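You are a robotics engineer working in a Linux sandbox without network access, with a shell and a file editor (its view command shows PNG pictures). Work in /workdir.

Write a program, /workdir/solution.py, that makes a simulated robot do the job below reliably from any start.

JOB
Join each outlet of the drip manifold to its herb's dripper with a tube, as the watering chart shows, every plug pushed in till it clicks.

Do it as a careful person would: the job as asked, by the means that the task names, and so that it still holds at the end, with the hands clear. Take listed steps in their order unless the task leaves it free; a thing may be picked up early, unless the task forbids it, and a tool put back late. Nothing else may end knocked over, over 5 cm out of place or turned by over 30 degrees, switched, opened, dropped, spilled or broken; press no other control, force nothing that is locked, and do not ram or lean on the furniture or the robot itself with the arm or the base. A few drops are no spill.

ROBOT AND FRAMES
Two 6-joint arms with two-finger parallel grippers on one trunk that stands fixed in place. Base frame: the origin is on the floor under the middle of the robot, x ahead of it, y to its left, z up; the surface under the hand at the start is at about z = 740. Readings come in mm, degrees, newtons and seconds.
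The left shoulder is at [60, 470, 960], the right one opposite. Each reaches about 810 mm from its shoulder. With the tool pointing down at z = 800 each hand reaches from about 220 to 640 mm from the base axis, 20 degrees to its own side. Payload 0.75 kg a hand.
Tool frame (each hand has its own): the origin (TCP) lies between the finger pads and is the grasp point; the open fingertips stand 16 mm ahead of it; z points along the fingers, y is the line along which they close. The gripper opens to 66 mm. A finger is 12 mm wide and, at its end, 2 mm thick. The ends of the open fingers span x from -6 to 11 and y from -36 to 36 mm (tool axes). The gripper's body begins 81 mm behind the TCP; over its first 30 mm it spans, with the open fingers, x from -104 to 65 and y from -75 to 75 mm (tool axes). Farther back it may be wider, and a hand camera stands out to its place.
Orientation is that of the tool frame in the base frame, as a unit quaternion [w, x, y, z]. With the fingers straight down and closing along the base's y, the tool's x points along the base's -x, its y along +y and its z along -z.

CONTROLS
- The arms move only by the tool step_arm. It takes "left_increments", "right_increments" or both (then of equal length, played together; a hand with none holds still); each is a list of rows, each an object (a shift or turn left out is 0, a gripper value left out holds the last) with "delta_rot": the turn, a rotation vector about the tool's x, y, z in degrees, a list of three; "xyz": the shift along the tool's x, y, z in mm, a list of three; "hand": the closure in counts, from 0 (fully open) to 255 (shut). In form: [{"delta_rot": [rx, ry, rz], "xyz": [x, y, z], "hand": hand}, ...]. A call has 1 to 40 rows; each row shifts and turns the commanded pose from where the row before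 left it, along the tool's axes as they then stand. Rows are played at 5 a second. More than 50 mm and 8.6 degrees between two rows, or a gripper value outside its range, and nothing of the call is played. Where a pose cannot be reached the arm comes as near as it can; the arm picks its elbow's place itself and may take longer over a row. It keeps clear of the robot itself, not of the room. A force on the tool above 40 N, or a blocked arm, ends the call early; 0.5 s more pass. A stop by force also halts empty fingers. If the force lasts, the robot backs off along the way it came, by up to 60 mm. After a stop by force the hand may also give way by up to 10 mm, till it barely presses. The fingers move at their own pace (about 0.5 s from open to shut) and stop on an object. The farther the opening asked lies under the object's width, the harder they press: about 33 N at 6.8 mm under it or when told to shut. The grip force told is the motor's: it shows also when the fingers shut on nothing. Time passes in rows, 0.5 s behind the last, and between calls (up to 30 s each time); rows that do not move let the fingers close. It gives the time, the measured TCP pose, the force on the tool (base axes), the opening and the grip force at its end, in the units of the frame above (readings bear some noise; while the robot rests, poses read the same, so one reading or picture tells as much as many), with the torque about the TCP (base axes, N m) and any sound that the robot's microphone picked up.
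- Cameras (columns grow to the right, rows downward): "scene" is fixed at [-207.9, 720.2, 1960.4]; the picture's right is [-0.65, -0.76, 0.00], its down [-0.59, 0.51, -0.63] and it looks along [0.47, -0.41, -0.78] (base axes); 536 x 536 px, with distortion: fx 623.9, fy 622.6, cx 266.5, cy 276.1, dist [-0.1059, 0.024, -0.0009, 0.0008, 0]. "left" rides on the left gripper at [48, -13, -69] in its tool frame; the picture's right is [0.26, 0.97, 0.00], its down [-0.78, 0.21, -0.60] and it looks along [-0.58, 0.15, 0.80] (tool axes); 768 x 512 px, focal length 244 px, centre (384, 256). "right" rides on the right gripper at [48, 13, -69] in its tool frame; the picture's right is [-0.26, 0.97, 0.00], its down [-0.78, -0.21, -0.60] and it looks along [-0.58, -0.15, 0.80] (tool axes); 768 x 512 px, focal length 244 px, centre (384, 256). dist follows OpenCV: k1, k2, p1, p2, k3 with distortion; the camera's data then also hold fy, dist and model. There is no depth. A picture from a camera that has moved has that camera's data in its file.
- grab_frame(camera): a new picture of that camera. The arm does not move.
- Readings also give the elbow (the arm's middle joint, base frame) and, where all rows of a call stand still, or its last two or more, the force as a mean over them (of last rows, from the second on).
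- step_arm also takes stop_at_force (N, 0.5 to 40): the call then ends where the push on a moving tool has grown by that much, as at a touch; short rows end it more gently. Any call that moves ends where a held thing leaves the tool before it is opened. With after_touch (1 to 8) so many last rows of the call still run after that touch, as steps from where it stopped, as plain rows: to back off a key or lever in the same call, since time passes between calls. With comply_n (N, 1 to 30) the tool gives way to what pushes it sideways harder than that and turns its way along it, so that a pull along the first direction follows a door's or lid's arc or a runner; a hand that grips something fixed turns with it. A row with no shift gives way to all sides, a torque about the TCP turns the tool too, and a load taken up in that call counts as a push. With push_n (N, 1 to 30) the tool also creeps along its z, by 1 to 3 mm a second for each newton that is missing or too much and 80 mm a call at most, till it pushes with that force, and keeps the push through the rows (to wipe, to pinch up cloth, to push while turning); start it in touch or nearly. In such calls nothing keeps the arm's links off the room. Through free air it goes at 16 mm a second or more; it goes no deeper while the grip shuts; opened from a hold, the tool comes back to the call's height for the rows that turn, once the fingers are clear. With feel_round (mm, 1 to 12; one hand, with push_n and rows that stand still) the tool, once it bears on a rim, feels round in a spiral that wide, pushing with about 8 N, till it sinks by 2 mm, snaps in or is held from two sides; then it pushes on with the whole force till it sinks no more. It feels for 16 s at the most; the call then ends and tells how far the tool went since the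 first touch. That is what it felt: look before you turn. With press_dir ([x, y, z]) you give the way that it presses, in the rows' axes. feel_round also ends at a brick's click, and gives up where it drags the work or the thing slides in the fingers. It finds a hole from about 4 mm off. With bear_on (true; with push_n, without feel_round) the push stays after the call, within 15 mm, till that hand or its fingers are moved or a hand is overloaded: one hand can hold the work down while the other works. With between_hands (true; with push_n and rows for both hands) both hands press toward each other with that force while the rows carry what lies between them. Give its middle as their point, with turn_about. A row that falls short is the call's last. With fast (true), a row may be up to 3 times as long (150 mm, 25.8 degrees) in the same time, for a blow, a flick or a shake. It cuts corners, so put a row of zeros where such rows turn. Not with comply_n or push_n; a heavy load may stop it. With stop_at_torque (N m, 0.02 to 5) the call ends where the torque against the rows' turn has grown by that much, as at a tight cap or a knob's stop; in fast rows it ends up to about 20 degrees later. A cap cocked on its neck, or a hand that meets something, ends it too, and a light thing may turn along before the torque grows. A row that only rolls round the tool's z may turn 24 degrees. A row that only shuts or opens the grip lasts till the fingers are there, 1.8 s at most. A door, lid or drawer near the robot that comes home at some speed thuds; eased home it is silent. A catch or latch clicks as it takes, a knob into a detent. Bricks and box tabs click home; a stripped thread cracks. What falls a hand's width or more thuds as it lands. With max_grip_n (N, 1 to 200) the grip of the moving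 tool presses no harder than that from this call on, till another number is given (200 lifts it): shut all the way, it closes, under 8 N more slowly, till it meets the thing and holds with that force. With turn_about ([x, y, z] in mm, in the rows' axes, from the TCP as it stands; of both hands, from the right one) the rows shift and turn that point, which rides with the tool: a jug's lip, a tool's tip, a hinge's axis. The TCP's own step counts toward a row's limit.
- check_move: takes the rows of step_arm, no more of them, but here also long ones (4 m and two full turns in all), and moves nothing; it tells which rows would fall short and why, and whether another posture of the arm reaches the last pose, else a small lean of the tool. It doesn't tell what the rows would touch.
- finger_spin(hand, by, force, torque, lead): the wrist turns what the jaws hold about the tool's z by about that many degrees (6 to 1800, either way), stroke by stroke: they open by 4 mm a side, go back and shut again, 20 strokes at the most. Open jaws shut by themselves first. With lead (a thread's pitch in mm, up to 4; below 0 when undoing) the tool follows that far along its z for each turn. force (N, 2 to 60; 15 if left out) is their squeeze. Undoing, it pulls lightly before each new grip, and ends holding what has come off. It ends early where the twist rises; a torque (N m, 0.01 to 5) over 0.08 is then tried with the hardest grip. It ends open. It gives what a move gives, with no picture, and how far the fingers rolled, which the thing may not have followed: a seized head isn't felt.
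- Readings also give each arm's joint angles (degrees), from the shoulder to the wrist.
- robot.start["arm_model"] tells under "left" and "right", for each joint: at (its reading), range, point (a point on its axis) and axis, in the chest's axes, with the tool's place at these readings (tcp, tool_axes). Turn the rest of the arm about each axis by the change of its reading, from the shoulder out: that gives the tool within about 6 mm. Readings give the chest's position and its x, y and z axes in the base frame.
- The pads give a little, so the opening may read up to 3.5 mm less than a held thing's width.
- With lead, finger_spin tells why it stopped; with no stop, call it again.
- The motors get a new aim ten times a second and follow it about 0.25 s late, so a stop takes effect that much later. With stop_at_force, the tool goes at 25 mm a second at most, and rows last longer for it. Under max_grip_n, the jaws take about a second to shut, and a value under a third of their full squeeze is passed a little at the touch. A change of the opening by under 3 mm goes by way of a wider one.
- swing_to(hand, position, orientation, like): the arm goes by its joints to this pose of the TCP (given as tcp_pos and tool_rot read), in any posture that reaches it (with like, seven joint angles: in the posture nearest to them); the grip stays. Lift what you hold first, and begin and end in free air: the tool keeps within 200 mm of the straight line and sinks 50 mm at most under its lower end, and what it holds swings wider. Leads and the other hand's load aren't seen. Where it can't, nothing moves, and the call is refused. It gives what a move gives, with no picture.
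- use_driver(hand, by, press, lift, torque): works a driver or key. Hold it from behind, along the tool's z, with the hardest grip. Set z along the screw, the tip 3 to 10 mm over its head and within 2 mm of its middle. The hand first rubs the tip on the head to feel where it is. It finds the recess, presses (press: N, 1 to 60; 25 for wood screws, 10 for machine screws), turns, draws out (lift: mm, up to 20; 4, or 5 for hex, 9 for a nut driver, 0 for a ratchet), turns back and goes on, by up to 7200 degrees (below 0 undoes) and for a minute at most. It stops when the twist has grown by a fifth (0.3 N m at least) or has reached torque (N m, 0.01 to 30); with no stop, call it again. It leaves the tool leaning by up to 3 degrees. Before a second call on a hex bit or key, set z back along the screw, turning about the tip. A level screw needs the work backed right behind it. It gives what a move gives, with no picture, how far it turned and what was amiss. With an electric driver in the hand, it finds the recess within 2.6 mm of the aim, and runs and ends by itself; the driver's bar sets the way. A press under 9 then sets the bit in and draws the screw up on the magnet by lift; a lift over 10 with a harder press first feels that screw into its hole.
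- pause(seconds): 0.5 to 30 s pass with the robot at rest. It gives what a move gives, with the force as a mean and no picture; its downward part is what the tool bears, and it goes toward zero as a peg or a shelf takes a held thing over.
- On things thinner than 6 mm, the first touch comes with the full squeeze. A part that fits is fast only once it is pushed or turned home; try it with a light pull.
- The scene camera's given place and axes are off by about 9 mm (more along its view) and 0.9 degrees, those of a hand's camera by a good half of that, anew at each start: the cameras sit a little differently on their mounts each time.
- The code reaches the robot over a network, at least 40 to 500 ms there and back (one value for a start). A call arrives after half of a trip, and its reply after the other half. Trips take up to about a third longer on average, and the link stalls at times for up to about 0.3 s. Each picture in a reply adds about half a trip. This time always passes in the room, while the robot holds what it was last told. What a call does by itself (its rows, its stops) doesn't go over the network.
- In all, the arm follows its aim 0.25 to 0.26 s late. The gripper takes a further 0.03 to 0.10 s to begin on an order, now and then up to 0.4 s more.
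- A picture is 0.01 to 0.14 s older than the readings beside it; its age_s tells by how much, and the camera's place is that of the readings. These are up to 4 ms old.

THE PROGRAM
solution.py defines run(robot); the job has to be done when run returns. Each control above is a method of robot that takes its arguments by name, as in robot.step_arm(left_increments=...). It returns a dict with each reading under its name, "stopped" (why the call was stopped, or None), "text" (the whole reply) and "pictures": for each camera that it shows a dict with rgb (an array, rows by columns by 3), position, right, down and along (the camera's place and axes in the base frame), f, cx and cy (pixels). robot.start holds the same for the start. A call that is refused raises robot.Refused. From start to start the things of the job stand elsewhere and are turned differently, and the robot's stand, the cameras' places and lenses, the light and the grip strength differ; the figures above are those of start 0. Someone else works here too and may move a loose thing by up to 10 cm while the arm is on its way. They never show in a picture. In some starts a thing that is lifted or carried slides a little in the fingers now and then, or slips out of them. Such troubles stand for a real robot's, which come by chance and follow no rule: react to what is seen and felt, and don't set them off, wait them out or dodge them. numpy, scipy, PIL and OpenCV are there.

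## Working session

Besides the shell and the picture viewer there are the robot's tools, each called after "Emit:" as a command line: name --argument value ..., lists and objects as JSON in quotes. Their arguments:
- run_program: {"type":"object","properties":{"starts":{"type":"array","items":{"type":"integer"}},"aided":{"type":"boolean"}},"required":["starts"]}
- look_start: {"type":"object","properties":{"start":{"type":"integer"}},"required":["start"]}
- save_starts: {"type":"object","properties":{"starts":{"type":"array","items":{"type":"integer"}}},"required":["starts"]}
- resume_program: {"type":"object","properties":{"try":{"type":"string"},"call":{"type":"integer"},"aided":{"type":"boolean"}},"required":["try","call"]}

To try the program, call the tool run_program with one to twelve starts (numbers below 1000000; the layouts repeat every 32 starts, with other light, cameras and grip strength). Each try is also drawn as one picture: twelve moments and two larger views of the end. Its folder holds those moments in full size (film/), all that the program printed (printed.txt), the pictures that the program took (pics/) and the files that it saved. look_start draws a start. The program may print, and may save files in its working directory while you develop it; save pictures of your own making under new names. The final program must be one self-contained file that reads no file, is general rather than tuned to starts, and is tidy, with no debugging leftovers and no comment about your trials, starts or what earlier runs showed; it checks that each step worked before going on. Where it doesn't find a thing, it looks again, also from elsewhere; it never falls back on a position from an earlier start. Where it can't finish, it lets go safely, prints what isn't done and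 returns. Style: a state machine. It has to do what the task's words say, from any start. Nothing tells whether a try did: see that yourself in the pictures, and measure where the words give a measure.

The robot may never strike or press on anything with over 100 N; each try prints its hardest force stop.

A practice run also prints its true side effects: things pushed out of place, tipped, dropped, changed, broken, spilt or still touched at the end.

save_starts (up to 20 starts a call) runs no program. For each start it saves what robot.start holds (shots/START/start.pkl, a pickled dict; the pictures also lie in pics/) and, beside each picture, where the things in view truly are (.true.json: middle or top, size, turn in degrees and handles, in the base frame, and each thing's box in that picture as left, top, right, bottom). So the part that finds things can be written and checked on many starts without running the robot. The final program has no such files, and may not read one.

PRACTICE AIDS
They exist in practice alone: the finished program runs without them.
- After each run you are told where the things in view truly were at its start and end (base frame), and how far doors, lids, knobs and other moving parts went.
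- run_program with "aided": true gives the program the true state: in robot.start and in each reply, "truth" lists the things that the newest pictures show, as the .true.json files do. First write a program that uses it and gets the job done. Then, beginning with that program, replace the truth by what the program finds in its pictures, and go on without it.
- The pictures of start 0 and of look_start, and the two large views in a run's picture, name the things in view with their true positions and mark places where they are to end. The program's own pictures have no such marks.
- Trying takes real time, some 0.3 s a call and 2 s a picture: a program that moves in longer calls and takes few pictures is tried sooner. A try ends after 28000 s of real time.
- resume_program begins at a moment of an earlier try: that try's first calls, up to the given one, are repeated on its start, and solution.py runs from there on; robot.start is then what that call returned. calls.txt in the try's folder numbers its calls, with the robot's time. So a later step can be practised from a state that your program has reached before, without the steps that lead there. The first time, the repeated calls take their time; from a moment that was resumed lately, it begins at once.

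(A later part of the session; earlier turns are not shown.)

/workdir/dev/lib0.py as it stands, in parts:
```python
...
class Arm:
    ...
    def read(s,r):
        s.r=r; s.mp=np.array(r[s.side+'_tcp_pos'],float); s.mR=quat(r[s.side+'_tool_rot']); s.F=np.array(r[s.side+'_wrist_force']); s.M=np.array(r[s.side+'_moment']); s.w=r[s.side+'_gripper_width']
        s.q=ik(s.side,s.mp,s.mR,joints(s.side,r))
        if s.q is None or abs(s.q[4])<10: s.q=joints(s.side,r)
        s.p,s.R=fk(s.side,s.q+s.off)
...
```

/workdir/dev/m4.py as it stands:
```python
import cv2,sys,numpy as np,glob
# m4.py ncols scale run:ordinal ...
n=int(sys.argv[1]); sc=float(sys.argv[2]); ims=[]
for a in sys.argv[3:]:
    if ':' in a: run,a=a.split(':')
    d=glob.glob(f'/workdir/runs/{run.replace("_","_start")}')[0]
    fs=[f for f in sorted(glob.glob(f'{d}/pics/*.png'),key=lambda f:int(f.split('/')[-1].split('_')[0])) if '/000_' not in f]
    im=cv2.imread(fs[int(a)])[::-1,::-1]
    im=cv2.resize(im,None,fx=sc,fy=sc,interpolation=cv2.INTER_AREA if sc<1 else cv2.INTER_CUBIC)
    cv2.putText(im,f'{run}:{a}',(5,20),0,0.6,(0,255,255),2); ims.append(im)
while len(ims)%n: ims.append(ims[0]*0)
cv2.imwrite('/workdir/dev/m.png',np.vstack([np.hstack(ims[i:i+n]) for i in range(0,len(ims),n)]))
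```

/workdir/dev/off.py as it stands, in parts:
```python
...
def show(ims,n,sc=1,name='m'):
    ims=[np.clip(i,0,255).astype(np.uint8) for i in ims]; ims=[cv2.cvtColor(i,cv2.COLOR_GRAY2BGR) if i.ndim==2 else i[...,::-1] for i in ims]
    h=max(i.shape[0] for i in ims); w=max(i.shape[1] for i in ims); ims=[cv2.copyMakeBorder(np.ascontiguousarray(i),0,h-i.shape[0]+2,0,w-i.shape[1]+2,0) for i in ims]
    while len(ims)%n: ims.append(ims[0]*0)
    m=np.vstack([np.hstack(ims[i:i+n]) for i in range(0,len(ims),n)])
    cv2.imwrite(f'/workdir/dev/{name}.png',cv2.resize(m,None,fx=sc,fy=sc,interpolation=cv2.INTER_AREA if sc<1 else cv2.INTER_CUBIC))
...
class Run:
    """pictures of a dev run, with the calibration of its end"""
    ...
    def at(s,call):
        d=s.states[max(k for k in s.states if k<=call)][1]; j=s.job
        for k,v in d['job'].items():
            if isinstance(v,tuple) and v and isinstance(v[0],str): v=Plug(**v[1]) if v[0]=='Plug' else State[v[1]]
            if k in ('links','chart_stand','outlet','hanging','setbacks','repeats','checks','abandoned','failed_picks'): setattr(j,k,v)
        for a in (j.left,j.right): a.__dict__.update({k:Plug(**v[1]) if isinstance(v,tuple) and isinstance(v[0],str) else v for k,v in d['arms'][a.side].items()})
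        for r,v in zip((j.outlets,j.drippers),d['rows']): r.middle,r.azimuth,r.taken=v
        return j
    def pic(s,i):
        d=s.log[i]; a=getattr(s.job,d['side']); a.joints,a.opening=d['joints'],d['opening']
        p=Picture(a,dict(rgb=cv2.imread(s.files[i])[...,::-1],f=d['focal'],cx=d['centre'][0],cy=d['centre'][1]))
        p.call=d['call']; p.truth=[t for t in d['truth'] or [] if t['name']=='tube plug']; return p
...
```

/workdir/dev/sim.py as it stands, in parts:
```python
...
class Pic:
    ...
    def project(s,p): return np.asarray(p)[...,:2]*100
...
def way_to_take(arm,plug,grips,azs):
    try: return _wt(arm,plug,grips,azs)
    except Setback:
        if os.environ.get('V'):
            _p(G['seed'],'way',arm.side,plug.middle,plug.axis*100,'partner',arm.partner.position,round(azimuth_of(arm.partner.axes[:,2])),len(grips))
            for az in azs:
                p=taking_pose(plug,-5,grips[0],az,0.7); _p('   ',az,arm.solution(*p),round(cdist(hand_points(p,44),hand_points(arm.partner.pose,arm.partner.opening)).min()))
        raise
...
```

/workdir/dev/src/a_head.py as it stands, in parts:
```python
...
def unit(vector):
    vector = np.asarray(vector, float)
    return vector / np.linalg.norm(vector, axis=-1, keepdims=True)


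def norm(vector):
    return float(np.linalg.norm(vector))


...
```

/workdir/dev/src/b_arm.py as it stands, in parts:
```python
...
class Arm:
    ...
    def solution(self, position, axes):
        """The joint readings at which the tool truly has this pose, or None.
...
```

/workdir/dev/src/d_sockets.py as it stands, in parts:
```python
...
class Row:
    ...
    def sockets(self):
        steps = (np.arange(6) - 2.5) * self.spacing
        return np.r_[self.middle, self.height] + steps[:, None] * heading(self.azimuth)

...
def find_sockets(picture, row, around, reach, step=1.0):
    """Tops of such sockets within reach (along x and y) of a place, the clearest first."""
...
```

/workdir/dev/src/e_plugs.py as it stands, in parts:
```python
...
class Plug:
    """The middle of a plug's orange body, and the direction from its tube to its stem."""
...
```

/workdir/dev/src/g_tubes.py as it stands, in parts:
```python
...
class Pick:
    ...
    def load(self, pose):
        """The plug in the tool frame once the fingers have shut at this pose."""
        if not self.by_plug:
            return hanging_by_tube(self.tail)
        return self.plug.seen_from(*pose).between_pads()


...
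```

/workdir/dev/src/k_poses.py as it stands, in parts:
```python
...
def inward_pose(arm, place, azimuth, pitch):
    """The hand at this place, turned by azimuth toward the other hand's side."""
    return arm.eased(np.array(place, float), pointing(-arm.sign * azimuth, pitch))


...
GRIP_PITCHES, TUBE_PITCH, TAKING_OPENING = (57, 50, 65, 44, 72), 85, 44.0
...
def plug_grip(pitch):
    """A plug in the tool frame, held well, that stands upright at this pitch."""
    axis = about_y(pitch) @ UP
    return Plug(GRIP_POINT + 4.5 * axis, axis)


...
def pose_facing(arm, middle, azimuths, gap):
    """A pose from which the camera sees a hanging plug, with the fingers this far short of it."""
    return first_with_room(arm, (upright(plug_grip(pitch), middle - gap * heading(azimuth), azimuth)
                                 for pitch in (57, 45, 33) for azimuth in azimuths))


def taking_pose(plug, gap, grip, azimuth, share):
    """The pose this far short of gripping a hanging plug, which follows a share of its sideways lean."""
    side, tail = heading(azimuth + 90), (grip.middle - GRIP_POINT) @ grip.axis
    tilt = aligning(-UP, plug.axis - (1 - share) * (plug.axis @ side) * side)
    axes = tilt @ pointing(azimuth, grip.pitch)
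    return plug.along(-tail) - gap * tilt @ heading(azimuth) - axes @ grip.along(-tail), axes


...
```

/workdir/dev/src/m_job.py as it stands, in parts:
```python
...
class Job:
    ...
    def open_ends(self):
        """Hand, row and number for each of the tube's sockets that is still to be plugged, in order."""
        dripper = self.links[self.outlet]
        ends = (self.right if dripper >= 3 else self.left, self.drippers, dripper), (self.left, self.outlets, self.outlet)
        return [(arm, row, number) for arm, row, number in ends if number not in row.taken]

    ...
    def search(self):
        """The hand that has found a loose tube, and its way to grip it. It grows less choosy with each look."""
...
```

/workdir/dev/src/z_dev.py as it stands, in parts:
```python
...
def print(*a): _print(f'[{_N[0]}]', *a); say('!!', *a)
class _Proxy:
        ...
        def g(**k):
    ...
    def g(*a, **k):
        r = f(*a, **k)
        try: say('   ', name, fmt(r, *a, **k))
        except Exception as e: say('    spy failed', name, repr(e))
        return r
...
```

View /workdir/dev/m.png

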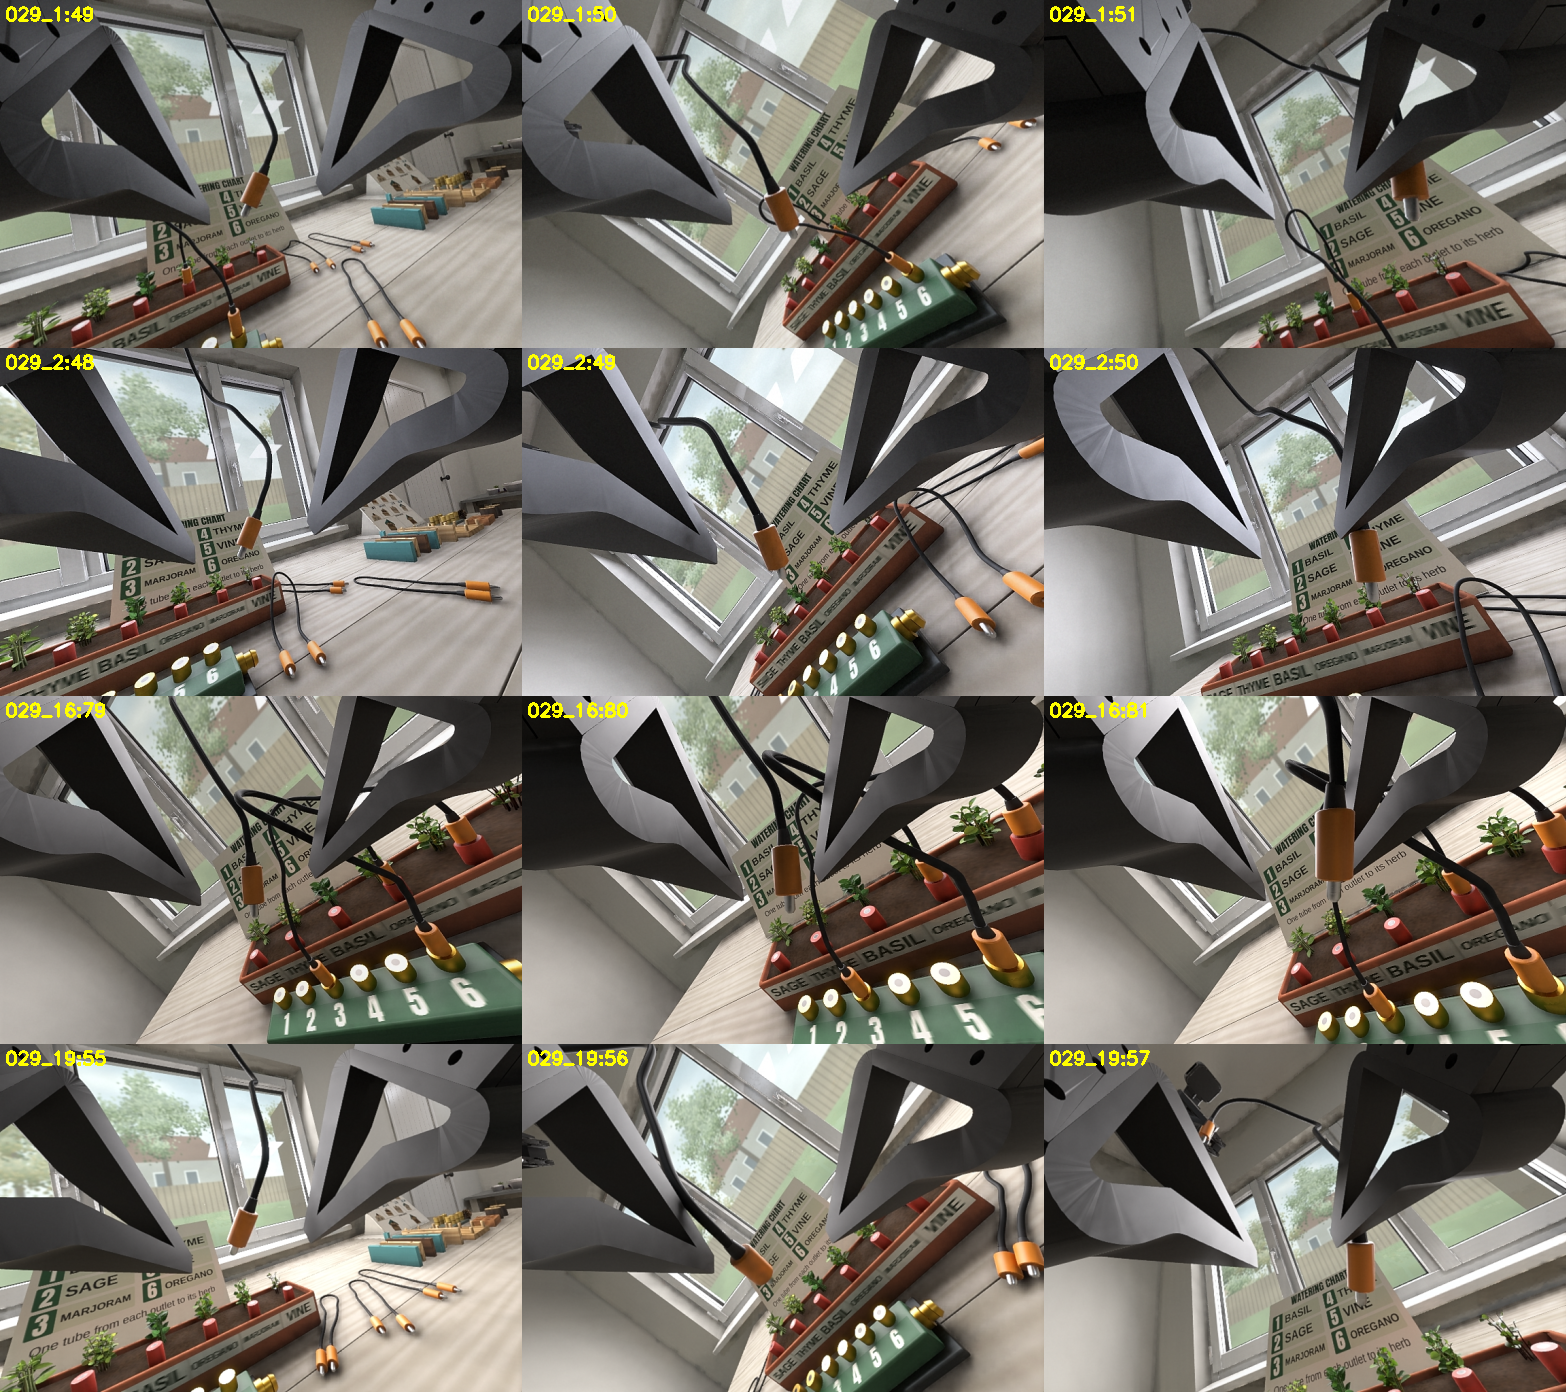

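```bash
cd /workdir/dev; cat > takes.py <<'EOF'
import re,glob,sys,numpy as np
for f in sorted(glob.glob(f'/workdir/runs/{sys.argv[1]}_start*/out.txt'),key=lambda f:int(f.split('start')[1].split('/')[0])):
    T=open(f).read(); parts=re.split(r'^== ',T,flags=re.M)[1:]; out=[]
    for i,p in enumerate(parts):
        if not p.startswith('TAKE'): continue
        call=int(p.split()[2]); n=(int(parts[i+1].split()[2]) if i+1<len(parts) else call)-call
        prev=parts[i-2].split()[0][:3]; pic=re.search(r'PIC (\d+) (\w)',p)
        m=re.findall(r'merged \[(.*?)\] \[(.*?)\]',p) or re.findall(r'plugs_in_air \[(.*?)\] \[(.*?)\]',p)
        err=re.search(r'!! TAKE: (.*)',p); w=re.search(r' w=([\d.]+)',parts[i-1])
        if m: a=np.fromstring(m[0][1],sep=' '); pos=np.fromstring(m[0][0],sep=' ').round().astype(int); d=f'{pos} {a[:2].astype(int)} lean {np.degrees(np.arccos(-a[2]/np.linalg.norm(a))):.0f}'
        else: d=''
        hand=re.findall(r'plug_in_hand \[(.*?)\] pitch (-?\d+) q=([\d.]+)',p)
        if len(sys.argv)>2 and not err: continue
        print(f.split('start')[1].split('/')[0],prev,'g'+('P' if w and float(w[1])>8 else 'T'),pic and pic[2]+pic[1],f'n={n}',re.sub(' +',' ',d),'->',err[1][:28] if err else (f'ok {hand[-1][1]}' if hand else 'tube'))
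EOF
python takes.py 029
```

```text
0 FET gP r17 n=15 [294 -16 937] [-6 -1] lean 3 -> ok 57
0 SWA gP r26 n=19 [282 13 944] [32 -1] lean 19 -> ok 56
0 SWA gP r37 n=14 [ 247 62 1012] [-13 -48] lean 30 -> the hanging plug is not seen
0 REC gP r43 n=22 [301 47 883] [ 4 62] lean 39 -> the fingers have not shut on
0 FET gT r57 n=18 [360 12 971] [-47 57] lean 48 -> the plug does not come betwe
0 REC gT r65 n=15 [363 30 953] [-50 50] lean 45 -> ok 56
0 SWA gP l71 n=0 [274 -93 972] [ 42 -45] lean 38 -> the hanging plug is not seen
1 FET gP r18 n=15 [321 -37 930] [-27 20] lean 20 -> ok 50
1 FET gT r32 n=15 [342 0 966] [-1 22] lean 13 -> ok 52
1 SWA gP l38 n=15 [316 17 943] [-21 -16] lean 15 -> ok 50
1 SWA gP r47 n=17 [304 -12 958] [ 5 59] lean 36 -> the hanging plug is not seen
1 REC gP r53 n=17 [332 26 892] [-47 37] lean 37 -> ok 59
1 FET gT r68 n=15 [341 23 987] [-8 18] lean 11 -> ok 52
1 SWA gP l74 n=3 [307 21 924] [-7 -7] lean 6 -> two tubes hang from the hand
1 FET gP l83 n=8 [ 260 -62 1007] [-22 -35] lean 24 -> the hanging plug is not seen
1 REC gP l86 n=14 [470 -15 863] [59 3] lean 36 -> the hanging plug is not seen
1 REC gP l92 n=23 [277 -50 980] [ 9 16] lean 11 -> the hanging plug is not seen
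1 REC gP l102 n=15 [284 -55 944] [-21 12] lean 14 -> ok 55
1 FET gT l116 n=15 [347 -1 965] [ -7 -22] lean 13 -> ok 47
1 INS gT l124 n=16 [370 148 902] [ -5 -16] lean 10 -> ok 56
1 FET gT l136 n=15 [349 -2 975] [-17 -17] lean 14 -> ok 49
1 INS gT l144 n=16 [376 169 905] [-2 5] lean 3 -> ok 55
1 FET gT l155 n=17 [341 11 953] [-10 -16] lean 11 -> ok 51
1 INS gT l164 n=16 [393 190 919] [ 53 -25] lean 36 -> ok 56
2 FET gP r17 n=15 [345 -33 925] [-50 15] lean 32 -> ok 55
2 SWA gP r26 n=15 [320 -41 922] [-34 46] lean 35 -> ok 59
2 SWA gP r37 n=15 [353 25 869] [-59 21] lean 39 -> ok 55
2 SWA gP r46 n=0 [322 -34 914] [ 2 55] lean 33 -> the hanging plug is not seen
5 FET gP r17 n=19 [378 -11 923] [-9 18] lean 12 -> ok 49
5 FET gP r32 n=8 [208 38 930] [ 49 -15] lean 31 -> the hanging plug is not seen
5 REC gP r35 n=15 [331 -30 935] [-27 10] lean 17 -> ok 58
13 FET gP r17 n=19 [348 -31 939] [-52 23] lean 35 -> ok 57
13 SWA gP r28 n=15 [326 -26 954] [-35 46] lean 35 -> ok 54
13 SWA gP r42 n=15 [346 -25 936] [-47 34] lean 36 -> ok 59
14 FET gP r17 n=19 [382 -11 927] [-2 21] lean 12 -> ok 56
14 FET gP r33 n=15 [313 -41 922] [-24 11] lean 15 -> ok 55
14 SWA gP r42 n=15 [292 -16 944] [ 6 26] lean 16 -> ok 52
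14 FET gT r56 n=15 [344 0 957] [-8 21] lean 13 -> ok 52
14 SWA gP l62 n=15 [319 16 951] [-18 -20] lean 16 -> ok 45
14 FET gT l75 n=15 [341 2 965] [ -6 -20] lean 12 -> ok 50
14 INS gT l83 n=16 [400 132 898] [ -3 -21] lean 12 -> ok 56
14 FET gT l96 n=15 [343 -6 980] [-17 -41] lean 26 -> ok 49
14 INS gT l104 n=16 [377 145 900] [-28 -17] lean 19 -> ok 52
14 FET gT l116 n=15 [342 3 966] [-14 -20] lean 14 -> ok 46
14 INS gT l124 n=16 [390 191 907] [ 0 -15] lean 9 -> ok 55
15 FET gP r17 n=15 [383 -20 921] [ 0 20] lean 12 -> ok 55
15 FET gP r33 n=15 [312 -40 920] [-21 11] lean 14 -> ok 61
15 FET gP r48 n=10 [371 -16 934] [ -4 -12] lean 7 -> the hanging plug is not seen
15 REC gP r52 n=12 [405 -6 933] [-26 -19] lean 19 -> the hanging plug is not seen
15 REC gP r57 n=15 [348 -19 952] [-67 47] lean 55 -> ok 62
15 SWA gP l63 n=23 [262 -38 969] [-34 29] lean 26 -> the hanging plug is not seen
15 REC gP l73 n=18 [455 -10 860] [59 -2] lean 36 -> the hanging plug is not seen
15 REC gP l81 n=17 [272 -45 941] [-20 31] lean 22 -> the hanging plug is not seen
15 REC gP l88 n=19 [271 -26 894] [ 8 45] lean 27 -> ok 59
15 SWA gP r97 n=15 [422 12 924] [ 6 -85] lean 58 -> ok 58
15 FET gT l110 n=17 [344 6 972] [-13 -19] lean 13 -> ok 61
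15 SWA gT l120 n=15 [333 -12 935] [ 27 -41] lean 29 -> ok 53
15 SWA gT l134 n=15 [336 -28 918] [ 16 -44] lean 28 -> ok 55
16 FET gP r17 n=15 [316 -31 940] [-27 13] lean 17 -> ok 54
16 REC gP None n=9  -> tube
16 TAK gT l28 n=16 [320 8 899] [ -3 -10] lean 6 -> ok 57
16 FET gP r42 n=15 [313 -32 930] [-20 17] lean 15 -> ok 55
16 FET gT r56 n=15 [345 -1 962] [-7 17] lean 11 -> ok 57
16 SWA gP l62 n=15 [314 18 952] [-22 -17] lean 16 -> ok 49
16 SWA gP r76 n=17 [367 42 931] [-36 51] lean 39 -> the hanging plug is not seen
16 REC gP r83 n=15 [350 -22 932] [-40 32] lean 31 -> ok 56
17 FET gP r17 n=7 [313 -39 931] [-15 11] lean 11 -> the right hand does not get 
17 REC gP r20 n=7 [344 -34 936] [-35 23] lean 25 -> the right hand does not get 
17 REC gP r23 n=7 [307 -25 947] [-33 34] lean 28 -> the right hand does not get 
17 REC gP r26 n=7 [328 12 889] [-2 -6] lean 4 -> the right hand does not get 
17 FET gP r34 n=7 [306 -42 925] [-16 12] lean 12 -> the right hand does not get 
17 REC gP r37 n=7 [335 -32 936] [-11 6] lean 7 -> the right hand does not get 
17 REC gP r40 n=7 [296 -26 951] [-14 21] lean 15 -> the right hand does not get 
17 REC gP r43 n=0 [338 6 882] [-4 -4] lean 3 -> the right hand does not get 
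18 FET gP r17 n=15 [316 -37 938] [-24 14] lean 16 -> ok 53
18 FET gP r32 n=18 [376 -10 931] [-7 21] lean 13 -> the plug does not come betwe
18 REC gP r40 n=15 [403 13 919] [ 1 23] lean 13 -> ok 55
18 FET gP r54 n=15 [314 -28 927] [-20 18] lean 16 -> ok 55
18 SWA gP r68 n=17 [322 -18 927] [-22 21] lean 18 -> ok 57
19 FET gP r17 n=15 [312 -31 937] [-20 17] lean 15 -> ok 56
19 REC gP r25 n=15 [332 -29 930] [-12 17] lean 12 -> ok 58
19 SWA gP r34 n=17 [298 -14 943] [28 27] lean 23 -> ok 50
19 SWA gP r44 n=15 [303 -15 947] [41 35] lean 33 -> ok 48
19 SWA gP r53 n=0 [296 -10 945] [36 35] lean 30 -> the hanging plug is not seen
20 FET gP r17 n=15 [305 -32 945] [-15 18] lean 14 -> ok 60
20 FET gP r31 n=17 [384 -8 928] [ 0 25] lean 14 -> ok 54
20 FET gP r46 n=19 [375 -15 934] [-1 24] lean 14 -> ok 52
20 REC gP l57 n=12 [ 353 -146 892] [ 39 -64] lean 49 -> the hanging plug is not seen
20 FET gP l70 n=17 [392 15 932] [-10 -18] lean 12 -> ok 55
20 FET gT l84 n=15 [350 1 962] [-15 -20] lean 14 -> ok 53
20 INS gT l92 n=18 [362 133 900] [-6 0] lean 3 -> ok 56
20 FET gT l104 n=14 [300 54 872] [ 74 -60] lean 73 -> the hanging plug is not seen
20 REC gT l110 n=9  -> no hanging plug is found
20 REC gT l114 n=9  -> no hanging plug is found
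20 REC gT l118 n=9  -> no hanging plug is found
20 FET gT l125 n=21 [346 2 954] [-44 -22] lean 29 -> the hanging plug is not seen
20 REC gT l134 n=19 [351 -19 936] [-45 -10] lean 27 -> the hanging plug is not seen
20 REC gT l142 n=19 [326 3 965] [-42 -28] lean 30 -> ok 57
20 REC gT l152 n=19 [441 93 921] [ 0 11] lean 6 -> ok 52
20 INS gT l162 n=16 [367 144 907] [-7 -3] lean 4 -> ok 55
```

```bash
cd /workdir/runs; grep calibrate_j 029_start*/out.txt | sed 's/  */ /g' | cut -c10-170; for s in 13 15 16 18; do grep -B9 -m1 "dripper is not where" 029_start$s/out.txt | grep -E "PIC|in_hand" | cut -c1-160; done
```

```text
0/out.txt: calibrate_joints [-0.1 -0.2 0.2 -2.1 -2.3 -6. ] [-0.2 0. 0.2 -1.9 0.6 0.6] [439.9 61.7] -90 [550. 69.5] -93
1/out.txt: calibrate_joints [ 0.2 0.3 -0.4 1.1 1.8 -0.5] [-0.2 -0.1 -0.2 1.7 0.2 -2.1] [428.8 93.1] -100 [536.1 97.7] -92
13/out.txt: calibrate_joints [ 0.4 -0.1 0. -0.3 0.4 -1.2] [-1. -0.2 -0. 3.2 -0.5 0.9] [443. 59.3] -82 [532.7 64.8] -88
14/out.txt: calibrate_joints [ 0.1 -0. -0.1 0.2 0.1 -0.1] [ 0.5 0.2 -0.2 -1.2 -0.9 3.6] [475.9 70.8] -94 [567.1 79.1] -88
15/out.txt: calibrate_joints [-0.3 -0. 0.1 1.1 1.4 3.4] [ 1.2 0.2 0.1 -3.3 0.7 1.3] [405.1 87.8] -97 [512.5 101.2] -91
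16/out.txt: calibrate_joints [ 0.2 0. -0.2 0.5 1.2 0.1] [ 0.6 0.1 0. -1. -0.4 -2.9] [417.3 51.8] -96 [513.6 57.2] -92
17/out.txt: calibrate_joints [-0.5 0. -0.1 0.9 -1.5 -5.1] [ 0.5 -0.2 0.1 -1.1 -0.9 -2.9] [498.4 142.1] -88 [598.1 135.1] -85
18/out.txt: calibrate_joints [ 0.5 -0. -0.1 0.1 1. 2.3] [ 1.4 -0.2 0.2 -2.4 -2.4 -0.7] [411.9 74.6] -83 [535.8 86. ] -84
19/out.txt: calibrate_joints [-0.1 0.1 -0.3 1.6 0. 0. ] [ 0.5 0.1 -0.5 -0.7 -0.4 -1.2] [399.1 95.3] -88 [509.6 89.3] -90
2/out.txt: calibrate_joints [ 1.5 -0.1 -0.2 -2.5 2.6 6.2] [ 1.5 0.3 -0.2 -3.7 -0.3 1.1] [420.6 96.9] -91 [526. 82.8] -90
20/out.txt: calibrate_joints [ 1.1 -0. -0. -1.8 0.1 3.9] [ 0.7 0.1 -0.1 -1.3 -0.6 2.3] [443.5 78.7] -87 [550.8 82. ] -90
5/out.txt: calibrate_joints [-0.6 0.2 -0.1 3.4 2.3 1. ] [-1.8 -0.1 0.1 5.3 1.5 0.2] [433.1 156. ] -89 [511.9 125.1] -92
110 PIC 34 right (428, 74, 1056, 42) (511, -15, 886, 3)
    plug_in_hand [ 5.6 -0.2  5.8] pitch 52 q=0.69 exp [ 5.4 -0.2  6.4] pitch 54 q=0.81
112 PIC 35 right (428, 74, 1056, 42) (526, 17, 867, 2)
    plug_in_hand [ 5.8 -0.1  5.4] pitch 50 q=0.78 exp [ 5.6 -0.2  5.8] pitch 52 q=0.69
485 PIC 126 left (417, 66, 1061, 37) (494, 178, 890, 4)
    plug_in_hand [6.2 0.2 4.1] pitch 53 q=0.67 exp [5.6 0.  5. ] pitch 53 q=0.64
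487 PIC 127 left (417, 65, 1061, 37) (511, 147, 865, 4)
    plug_in_hand [6.4 0.3 3.9] pitch 54 q=0.67 exp [6.2 0.2 4.1] pitch 53 q=0.67
289 PIC 68 right (416, -61, 1057, 20) (484, -160, 893, 5)
    plug_in_hand [ 5.9 -0.2  4.7] pitch 49 q=0.69 exp [ 5.6 -0.2  5.8] pitch 57 q=0.78
291 PIC 69 right (416, -61, 1057, 20) (505, -132, 868, 6)
    plug_in_hand [ 5.9 -0.2  4.8] pitch 50 q=0.72 exp [ 5.9 -0.2  4.7] pitch 49 q=0.69
220 PIC 60 right (472, -45, 1054, 23) (534, -136, 890, 5)
    plug_in_hand [9.  0.  7.5] pitch 54 q=0.81 exp [8.8 0.  7.6] pitch 55 q=0.64
222 PIC 61 right (471, -44, 1054, 23) (546, -106, 868, 3)
    plug_in_hand [9.1 0.  7.8] pitch 54 q=0.75 exp [9.  0.  7.5] pitch 54 q=0.81
```

```bash
cd /workdir/dev; cat > t7.py <<'EOF'
exec(open('off.py').read())
ims=[]
for a in sys.argv[1:]:
    run,i=a.split(':'); r=Run(run.replace('_','_start')); i=int(i); j=r.at(r.log[i]['call']-1)
    arm,row,n=j.open_ends[0]; top=row.sockets()[n]
    for k in (i,i+1):
        p=r.pic(k); h=find_sockets(p,row,top,(10,10),0.5); print(a,k,top,[(round(s,2),(t-top).round(1)) for s,t in h])
        im=np.ascontiguousarray(p.rgb.copy()); c=np.round(p.project(top)).astype(int); cv2.circle(im,tuple(c.tolist()),2,(0,255,0),-1)
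        c=np.clip(c,90,p.size-90); ims.append(cv2.resize(im[c[1]-90:c[1]+90,c[0]-90:c[0]+90][::-1,::-1],None,fx=2,fy=2))
show(ims,4,1)
EOF
python t7.py 029_13:34 029_15:126 029_16:68 029_18:60
```

```text
029_13:34 34 [533.75  28.78 819.  ] []
029_13:34 35 [533.75  28.78 819.  ] []
029_15:126 126 [513.37 137.2  819.  ] []
029_15:126 127 [513.37 137.2  819.  ] []
029_16:68 68 [ 508.75 -122.74  819.  ] []
029_16:68 69 [ 508.75 -122.74  819.  ] []
029_18:60 60 [555.42 -92.91 819.  ] []
029_18:60 61 [555.42 -92.91 819.  ] []
```

View /workdir/dev/m.png

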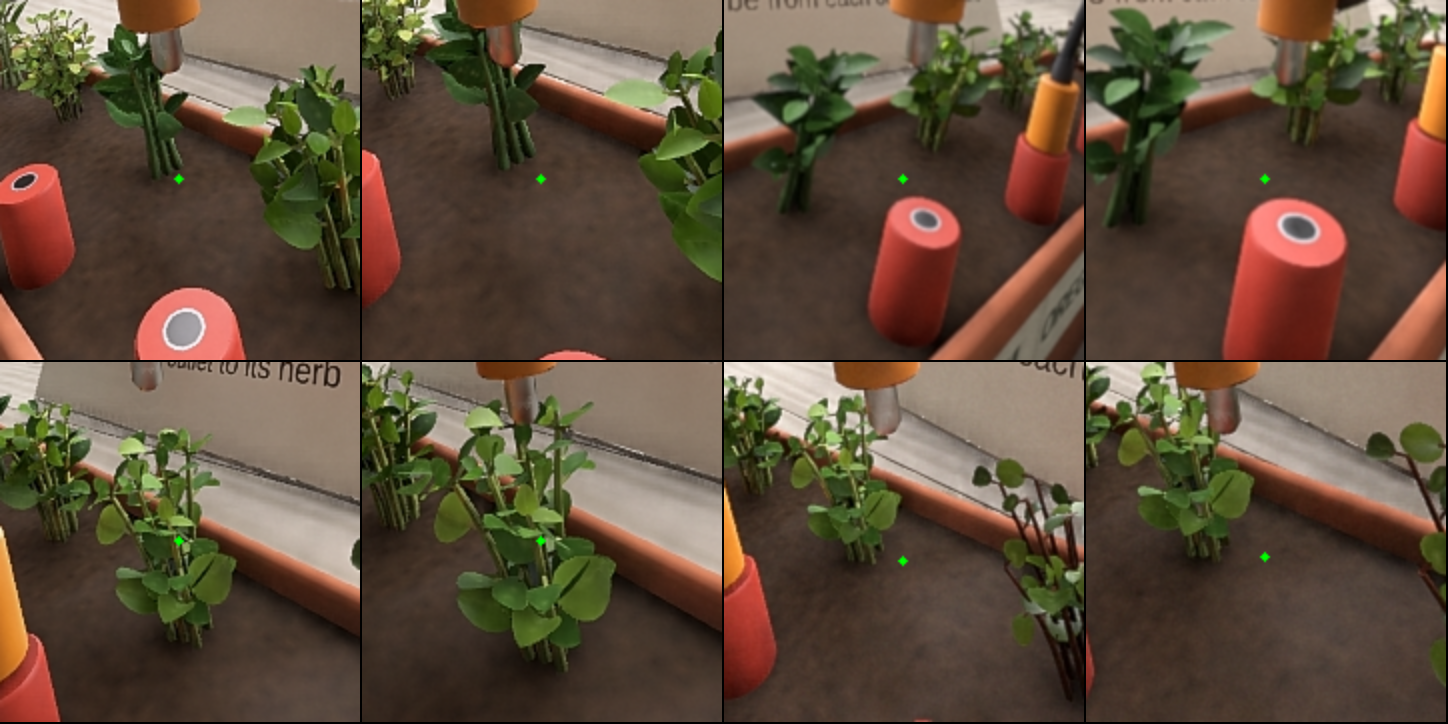

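```bash
cd /workdir/runs; p(){ awk -v a="PIC $2 " -v b="!! " 'index($0,a){f=1} f{print} f&&index($0,b){exit}' 029_start$1/out.txt | sed 's/; \[.*exp/ exp/; s/  */ /g; s/ exp .*//' | cut -c1-150; echo; }; p 18 34; p 1 92; p 20 127; p 15 63
```

```text
123 PIC 34 right (375, -16, 926, 13) (322, 62, 1173, 48)
 plugs_in_air [388.9 -17.7 926. ] [-32 31 -89] q=0.75
124 t=174 r11 [380 -50 935] F=[-2 -3 0] w=66.1
125 PIC 35 right (381, -9, 929, 11) (322, 62, 1173, 48)
 plugs_in_air [381.1 -7.2 931.2] [ -4 21 -98] q=0.86
 merged [376.1 -10.4 931.4] [ -7 21 -98] q=1.00
126 t=175 r1 [380 -49 935] F=[-2 -4 1] w=44.1
127 t=176 r3 [392 -29 938] F=[-2 -3 1] w=44.1
128 PIC 36 right (383, -5, 932, 16) (322, 62, 1173, 48)
 plugs_in_air [388.7 -0.2 932. ] [ -8 23 -97] q=0.92
 merged [371.7 -7.3 932.4] [-12 23 -97] q=1.00
129 t=177 r2 [388 -26 941] F=[ 0 0 -3] w=44.1
130 PIC 37 right (383, -12, 928, 15) (322, 62, 1173, 48)
 plugs_in_air [383.5 -8.5 929.8] [ 6 26 -96] q=0.89
 merged [377.1 -10.7 930. ] [ -4 24 -97] q=1.00
131 t=179 r2 [393 -29 941] F=[1 0 3] w=44.1
132 PIC 38 right (382, -21, 921, 15) (322, 62, 1173, 48)
 plugs_in_air [387.1 -16.7 921.6] [ -5 25 -97] q=0.89
 merged [385. -16.9 922.9] [-12 25 -96] q=1.00
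133 t=180 r2 [401 -34 930] F=[-3 -2 1] w=44.1
134 PIC 39 right (385, -31, 907, 15) (322, 62, 1173, 48)
 plugs_in_air [390.6 -27.8 906.9] [ -9 25 -96] q=0.78
 merged [387.4 -26.2 911.7] [-16 25 -96] q=1.00
!! TAKE: the plug does not come between the fingers

388 PIC 92 left (279, -50, 984, 12) (330, -72, 1176, 27)
 plugs_in_air [300. -45.6 984.7] [-41 -5 -91] q=0.72
389 t=620 l3 [240 -70 994] F=[-1 10 -2] w=66.0
390 PIC 93 left (281, -49, 983, 12) (330, -72, 1176, 27)
 plugs_in_air [282.2 -45.6 981.8] [-23 -2 -97] q=0.83
391 t=622
392 PIC 94 left (281, -49, 983, 12) (330, -73, 1177, 27)
 plugs_in_air [283.5 -44.9 981.6] [-24 -1 -97] q=0.72
393 t=625 l11 [254 -38 996] F=[-2 5 1] w=66.0
394 PIC 95 left (295, -60, 971, 14) (330, -73, 1177, 27)
 plugs_in_air [294. -57.4 972.1] [ 9 17 -98] q=0.86
 merged [277.3 -49.7 979.5] [ 9 16 -98] q=1.00
395 t=626 l1 [254 -38 995] F=[-1 5 -2] w=43.9
396 t=628 l3 [267 -56 987] F=[ 0 4 -1] w=43.9
397 PIC 96 left (301, -66, 973, 10) (330, -73, 1177, 27)
 plugs_in_air
398 t=630
399 PIC 97 left (284, -51, 982, 11) (330, -73, 1177, 27)
 plugs_in_air [289.1 -50.6 982. ] [-16 -5 -99] q=0.86
 merged [280.4 -48. 982.6] [-21 -3 -98] q=1.00
400 t=632 l3 [275 -53 992] F=[-1 0 -2] w=43.9
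401 PIC 98 left (299, -51, 993, 9) (330, -73, 1177, 27)
 plugs_in_air [305. -50.8 992.1] [-15 10 -98] q=0.94
 merged [290. -46.1 992. ] [-12 8 -99] q=1.00
402 t=633 l2 [ 282 -52 1001] F=[-1 5 0] w=43.9
403 PIC 99 left (309, -52, 1006, 7) (330, -73, 1177, 27)
 plugs_in_air [ 315.1 -51.8 1005.5] [-12 2 -99] q=0.78
 merged [ 292.1 -45.2 1002.5] [-15 2 -99] q=1.00
404 t=635 l2 [ 285 -51 1010] F=[ 1 -7 0] w=43.9
405 PIC 100 left (316, -46, 1015, 5) (329, -73, 1178, 27)
 plugs_in_air
406 t=637
407 PIC 101 left (317, -46, 1016, 5) (329, -73, 1178, 27)
 plugs_in_air
408 t=640
!! TAKE: the hanging plug is not seen

521 PIC 127 left (316, -100, 1142, 48) (340, 0, 953, 28)
 plugs_in_air [346.5 2.1 953.6] [-34 -16 -92] q=0.78
522 t=818 l11 [318 11 970] F=[-2 4 0] w=65.6
523 PIC 128 left (316, -100, 1143, 48) (340, 0, 953, 28)
 plugs_in_air [347.5 0.9 953.3] [-47 -21 -86] q=0.92
 merged [346.1 1.5 953.8] [-44 -22 -87] q=1.00
524 t=820 l1 [319 10 970] F=[-3 5 0] w=43.8
525 t=821 l2 [344 -2 964] F=[-3 4 -1] w=43.8
526 PIC 129 left (316, -100, 1143, 47) (355, -3, 952, 30)
 plugs_in_air [359.5 -1.2 952.9] [-52 3 -85] q=0.75
 merged [352.6 1.7 955.5] [-36 -5 -93] q=1.00
527 t=822 l2 [346 -3 965] F=[-2 5 -1] w=43.8
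528 PIC 130 left (316, -100, 1143, 47) (363, -9, 953, 26)
 plugs_in_air [372.8 -9.5 952.5] [-58 -3 -81] q=0.86
 merged [354. -1.4 958.5] [-43 -11 -90] q=1.00
529 t=824 l1 [351 -5 969] F=[-2 4 -1] w=43.8
530 PIC 131 left (316, -100, 1143, 47) (372, -1, 953, 28)
 plugs_in_air [376.4 -2.4 953.4] [-58 -3 -82] q=0.92
 merged [363.5 2.5 957.9] [-42 -9 -90] q=1.00
531 t=825 l1 [358 -3 968] F=[-3 4 -1] w=43.8
532 PIC 132 left (316, -100, 1143, 47) (384, 9, 949, 26)
 plugs_in_air
533 t=827
534 PIC 133 left (316, -100, 1143, 47) (389, 12, 948, 24)
 plugs_in_air
535 t=829
!! TAKE: the hanging plug is not seen

265 PIC 63 left (238, -92, 983, 19) (328, -64, 1189, 33)
 plugs_in_air
266 t=415 l2 [ 222 7 1013] F=[ 2 -7 0] w=66.0
267 PIC 64 left (223, -48, 1012, 14) (328, -64, 1189, 33)
 plugs_in_air
268 t=417 l3 [ 238 -57 1035] F=[ 0 7 -2] w=66.0
269 PIC 65 left (265, -64, 976, 21) (328, -64, 1189, 33)
 plugs_in_air [264.5 -61.2 974.5] [ -7 7 -99] q=0.78
270 t=419 l3 [201 -74 981] F=[0 0 2] w=66.0
271 PIC 66 left (257, -49, 970, 25) (329, -64, 1189, 33)
 plugs_in_air [258.8 -40.4 972.9] [-52 13 -85] q=0.61
272 t=421
273 PIC 67 left (261, -33, 966, 27) (329, -64, 1189, 33)
 plugs_in_air [261.9 -29.5 968. ] [-31 30 -90] q=0.81
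274 t=423
275 PIC 68 left (266, -36, 966, 25) (329, -64, 1189, 33)
 plugs_in_air [267. -33.6 968. ] [-26 27 -93] q=0.81
276 t=424
277 PIC 69 left (266, -36, 966, 25) (329, -64, 1189, 33)
 plugs_in_air [265.8 -34.1 968.2] [-29 27 -92] q=0.78
278 t=427 l9 [246 -28 985] F=[-2 5 0] w=66.0
279 PIC 70 left (279, -48, 960, 25) (329, -64, 1189, 33)
 plugs_in_air [276.4 -45.3 961.7] [-41 32 -86] q=0.83
 merged [262.1 -38.5 968.7] [-34 29 -90] q=1.00
280 t=429 l1 [246 -29 985] F=[-1 5 -1] w=44.0
281 t=430 l2 [263 -45 977] F=[-2 6 -1] w=44.0
282 PIC 71 left (307, -74, 962, 24) (329, -64, 1189, 33)
 plugs_in_air
283 t=432
284 PIC 72 left (314, -81, 967, 18) (330, -64, 1189, 33)
 plugs_in_air
285 t=435
!! TAKE: the hanging plug is not seen
```

```bash
cd /workdir/dev; python m4.py 4 0.52 029_18:35 029_18:36 029_18:37 029_18:39 029_1:96 029_1:97 029_1:98 029_1:100 029_20:129 029_20:130 029_20:131 029_20:132 029_1:74 029_5:32 029_20:104 029_15:49
```

```text
(no output)
```

View /workdir/dev/m.png

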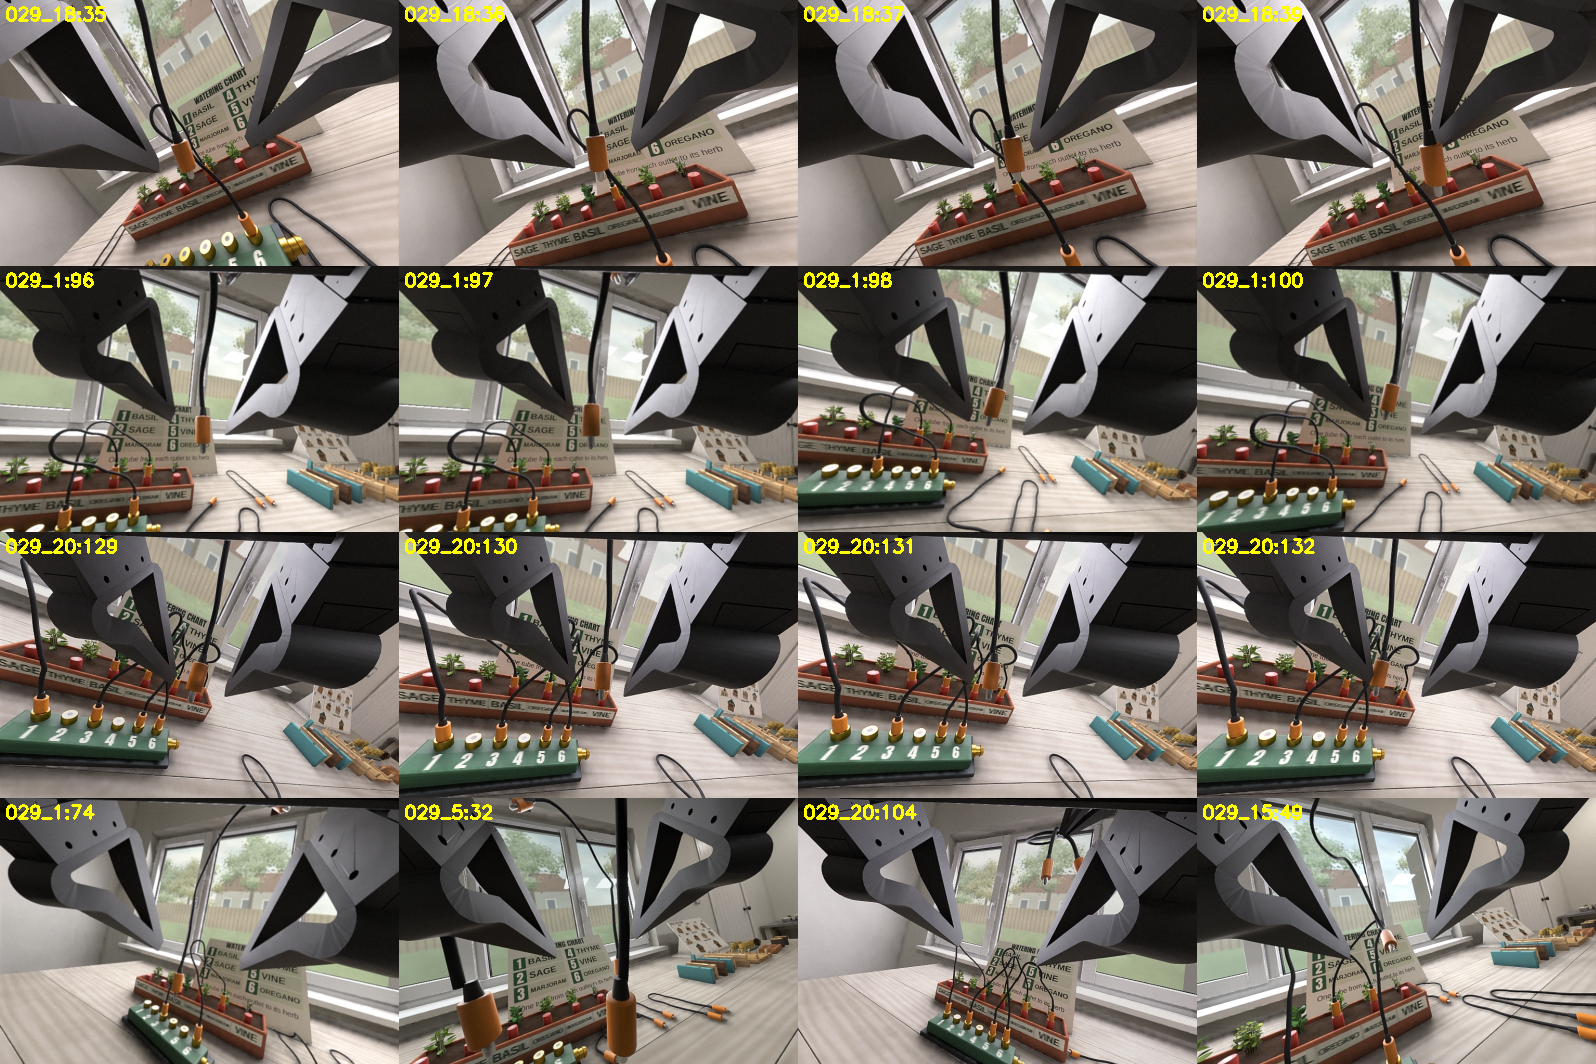

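```bash
cd /workdir/dev; cat > moved.py <<'EOF'
import pickle,glob,sys,numpy as np
for f in sorted(glob.glob(f'/workdir/runs/{sys.argv[1]}_start*/log.pkl')):
    L,S=pickle.load(open(f,'rb')); known=[]; name=f.split('/')[-2]
    for i,d in enumerate(L):
        for t in d['truth'] or []:
            if t['name']=='tube plug' and t['centre'][2]<752:
                c=np.array(t['centre']); gap=min([np.linalg.norm(c-k) for k in known],default=0)
                if gap>20 and i>12: print(name,i,d['call'],S[max(k for k in S if k<d['call'])][0],c,round(gap))
                known.append(c)
EOF
python moved.py 023 | head -50; python moved.py 029 | head -50
```

```text
023_start1 80 294 FETCH [306. 364. 749.] 86
023_start1 80 294 FETCH [295. 343. 747.] 24
023_start10 95 332 TAKE [ 399. -157.  747.] 32
023_start10 95 332 TAKE [ 409. -106.  748.] 52
023_start10 109 386 FETCH [ 309. -288.  747.] 25
023_start2 120 418 FETCH [ 414. -324.  751.] 88
023_start2 120 418 FETCH [ 336. -226.  751.] 125
023_start3 16 44 TAKE [ 444. -341.  747.] 150
029_start0 53 189 FETCH [380. 412. 749.] 25
029_start1 136 565 TAKE [ 308. -208.  749.] 34
029_start16 50 218 INSERT [ 319. -205.  747.] 37
029_start17 29 96 FETCH [390. 485. 750.] 21
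029_start17 29 96 FETCH [535. 403. 748.] 146
029_start20 56 226 INSERT [ 385. -123.  747.] 26
029_start20 56 226 INSERT [ 387. -171.  747.] 35
029_start20 68 274 FETCH [ 578. -250.  747.] 148
029_start20 68 274 FETCH [ 568. -202.  749.] 49
029_start20 69 281 FETCH [ 451. -219.  747.] 35
029_start20 69 281 FETCH [ 573. -163.  749.] 39
029_start20 122 501 FETCH [ 296. -196.  751.] 94
029_start20 122 501 FETCH [ 274. -240.  751.] 49
```

```bash
cd /workdir/dev; cat > t8.py <<'EOF'
exec(open('off.py').read())
import re,collections
r=Run('029_start14'); j=r.at(40)
cases=[]
for f in glob.glob('/workdir/runs/029_start*/out.txt'):
    parts=re.split(r'^== ',open(f).read(),flags=re.M)[1:]
    for i,p in enumerate(parts):
        m=re.findall(r'merged \[(.*?)\] \[(.*?)\]',p); pic=re.search(r'PIC (\d+) (\w)',p)
        if p.startswith('TAKE') and m:
            pos,a=(np.fromstring(x,sep=' ') for x in m[0])
            if abs(pos[1])<70: cases.append((pic[2],Plug(pos,unit(a))))
print(len(cases))
for az in ([85,75,95,65,105],[75,85,65,95,105]):
    C=collections.Counter(); J=[]
    for side,plug in cases:
        arm=j.left if side=='l' else j.right; g=arm.partner
        g.joints=g.solution(*inward_pose(g,(325,65*g.sign,1195),75,20)); g.opening=12; arm.opening=66
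        try:
            grip,a,share=way_to_take(arm,plug,[plug_grip(p) for p in GRIP_PITCHES],-arm.sign*np.array(az))
            q=arm.solution(*taking_pose(plug,0,grip,a,share)); J.append(np.abs(q[3:]))
            C[(round(grip.pitch),abs(int(a)),share)]+=1
            s=pose_facing(arm,plug.middle,-arm.sign*np.array([120,110,130]),110)
        except Setback as e: C[str(e)]+=1; print(plug)
    print(C); print(np.percentile(J,[0,10,50,90,100],axis=0), arm.solution(*s))
EOF
python t8.py; sed -n 1,60p sim.py | cut -c1-200
```

```text
68
Counter({(57, 85, 0.7): 61, (57, 95, 0.3): 3, (57, 85, 0.3): 2, (57, 85, 1): 1, (65, 85, 0.7): 1})
[[  0.87  16.09  31.69]
 [ 86.56  37.36  97.84]
 [105.04  43.09 122.4 ]
 [127.09  64.22 154.82]
 [140.96  89.49 164.11]] [-31.71  34.86  82.17 -60.67  74.36 112.42]
Counter({(57, 75, 0.7): 57, (57, 85, 0.7): 4, (57, 95, 0.3): 3, (57, 85, 0.3): 2, (57, 85, 1): 1, (65, 75, 0.7): 1})
[[  3.83  16.09   8.2 ]
 [ 88.6   27.64  90.25]
 [115.87  34.46 124.3 ]
 [133.97  55.6  154.82]
 [140.96  79.92 164.11]] [-31.71  34.86  82.17 -60.67  74.36 112.42]
# kinematic dry run
exec(open('off.py').read())
import json,collections,traceback
np.set_printoptions(precision=0,suppress=True)
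DEAD_BAND=np.zeros(6)
ROWS=[]
for s in (0,1,2,3,5,6,7,8,9,10,11,12):
    d=pickle.load(open(f'/workdir/runs/023_start{s}/log.pkl','rb'))[1][10**6][1]; ROWS.append((d['rows'],d['job']['chart_stand'],s))
START=pickle.load(open('/workdir/shots/0/start.pkl','rb'))
class RB:
    start=START
    class Refused(Exception): pass
class Pic:
    def __init__(s,a): s.arm=a; s.position=a.position+a.axes@a.mount[0]
    def project(s,p): return np.asarray(p)[...,:2]*100
Arm.look=lambda s:Pic(s)
Arm.rest=lambda s,t:None
W=collections.defaultdict(list); G={}
def note(kind,val,info): W[kind,G['state']].append((val,G['seed'],info))
def play(rows,**o):
    job=G['job']; G['calls']+=1
    poses={a:[a.forward(a.joints)] for a in rows}
    for a,rr in rows.items():
        for r in rr:
            if 'hand' in r:
                a.opening=66*(1-r['hand']/255) if r['hand']<255 else G['thick']
            if 'xyz' in r:
                p,x=poses[a][-1]; poses[a].append((p+x@r['xyz'],x@turn(r['delta_rot'])))
                assert norm(r['xyz'])<50 and norm(r['delta_rot'])<8.6,(r,G['state'])
    n=max(map(len,poses.values())); ob=Obstacles(job.rows,job.chart_stand)
    for i in range(1,n):
        P={a:(poses[a][min(i,len(poses[a])-1)] if a in poses else a.pose) for a in job.arms}
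        pts={a:hand_points(P[a],a.opening) for a in P}
        if norm(P[job.left][0]-P[job.right][0])<350: d=cdist(*pts.values()); d[len(HAND_BODY):,len(HAND_BODY):]+=13; note('gap',d.min(),(P[job.left][0],P[job.right][0]))
        for a in poses:
            j=a.solution(*P[a])
            note('bend',-1 if j is None else j[4],(a.side,P[a][0]))
            if P[a][0][2]<960:
                body=pts[a][:len(HAND_BODY)]
                note('obst',ob.clearance(body),(a.side,P[a][0])); note('table',body[:,2].min()-740,(a.side,P[a][0]))
                if G['state'] not in('INSERT',): note('fing',ob.clearance(pts[a][len(HAND_BODY):]),(a.side,P[a][0]))
    if n>1:
        for a in rows: a.joints=a.aim.copy()
    if 'push_n' in o: next(iter(rows)).clicked=G['rng'].random()>G['fail']
    return {'stopped':None}
def plugs_on_table(pic,around=None,reach=np.inf):
    a=pic.arm
    return [p for t in G['tubes'] for p in t if (norm(p.middle-around)<reach if around is not None else norm((p.middle-pic.position)[:2])<260)]
def trace_tube(pic,plug):
    pts=plug.middle-TAILS[:,None]*plug.axis; pts[TAILS>=20,2]=743
    room=np.full(len(TAILS),23.)
    if plug.crowded: room[TAILS<plug.crowded]=0
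    return pts,np.tile(-plug.axis,(len(TAILS),1)),room
is_gone=lambda *a:False
plug_in_hand=lambda p,e:e
follow_manifold=lambda *a:None
socket_top=lambda p,r,e,t:e
sightings=lambda *a:[]
_shut=shut_on
def shut_on(arm,pick):
```

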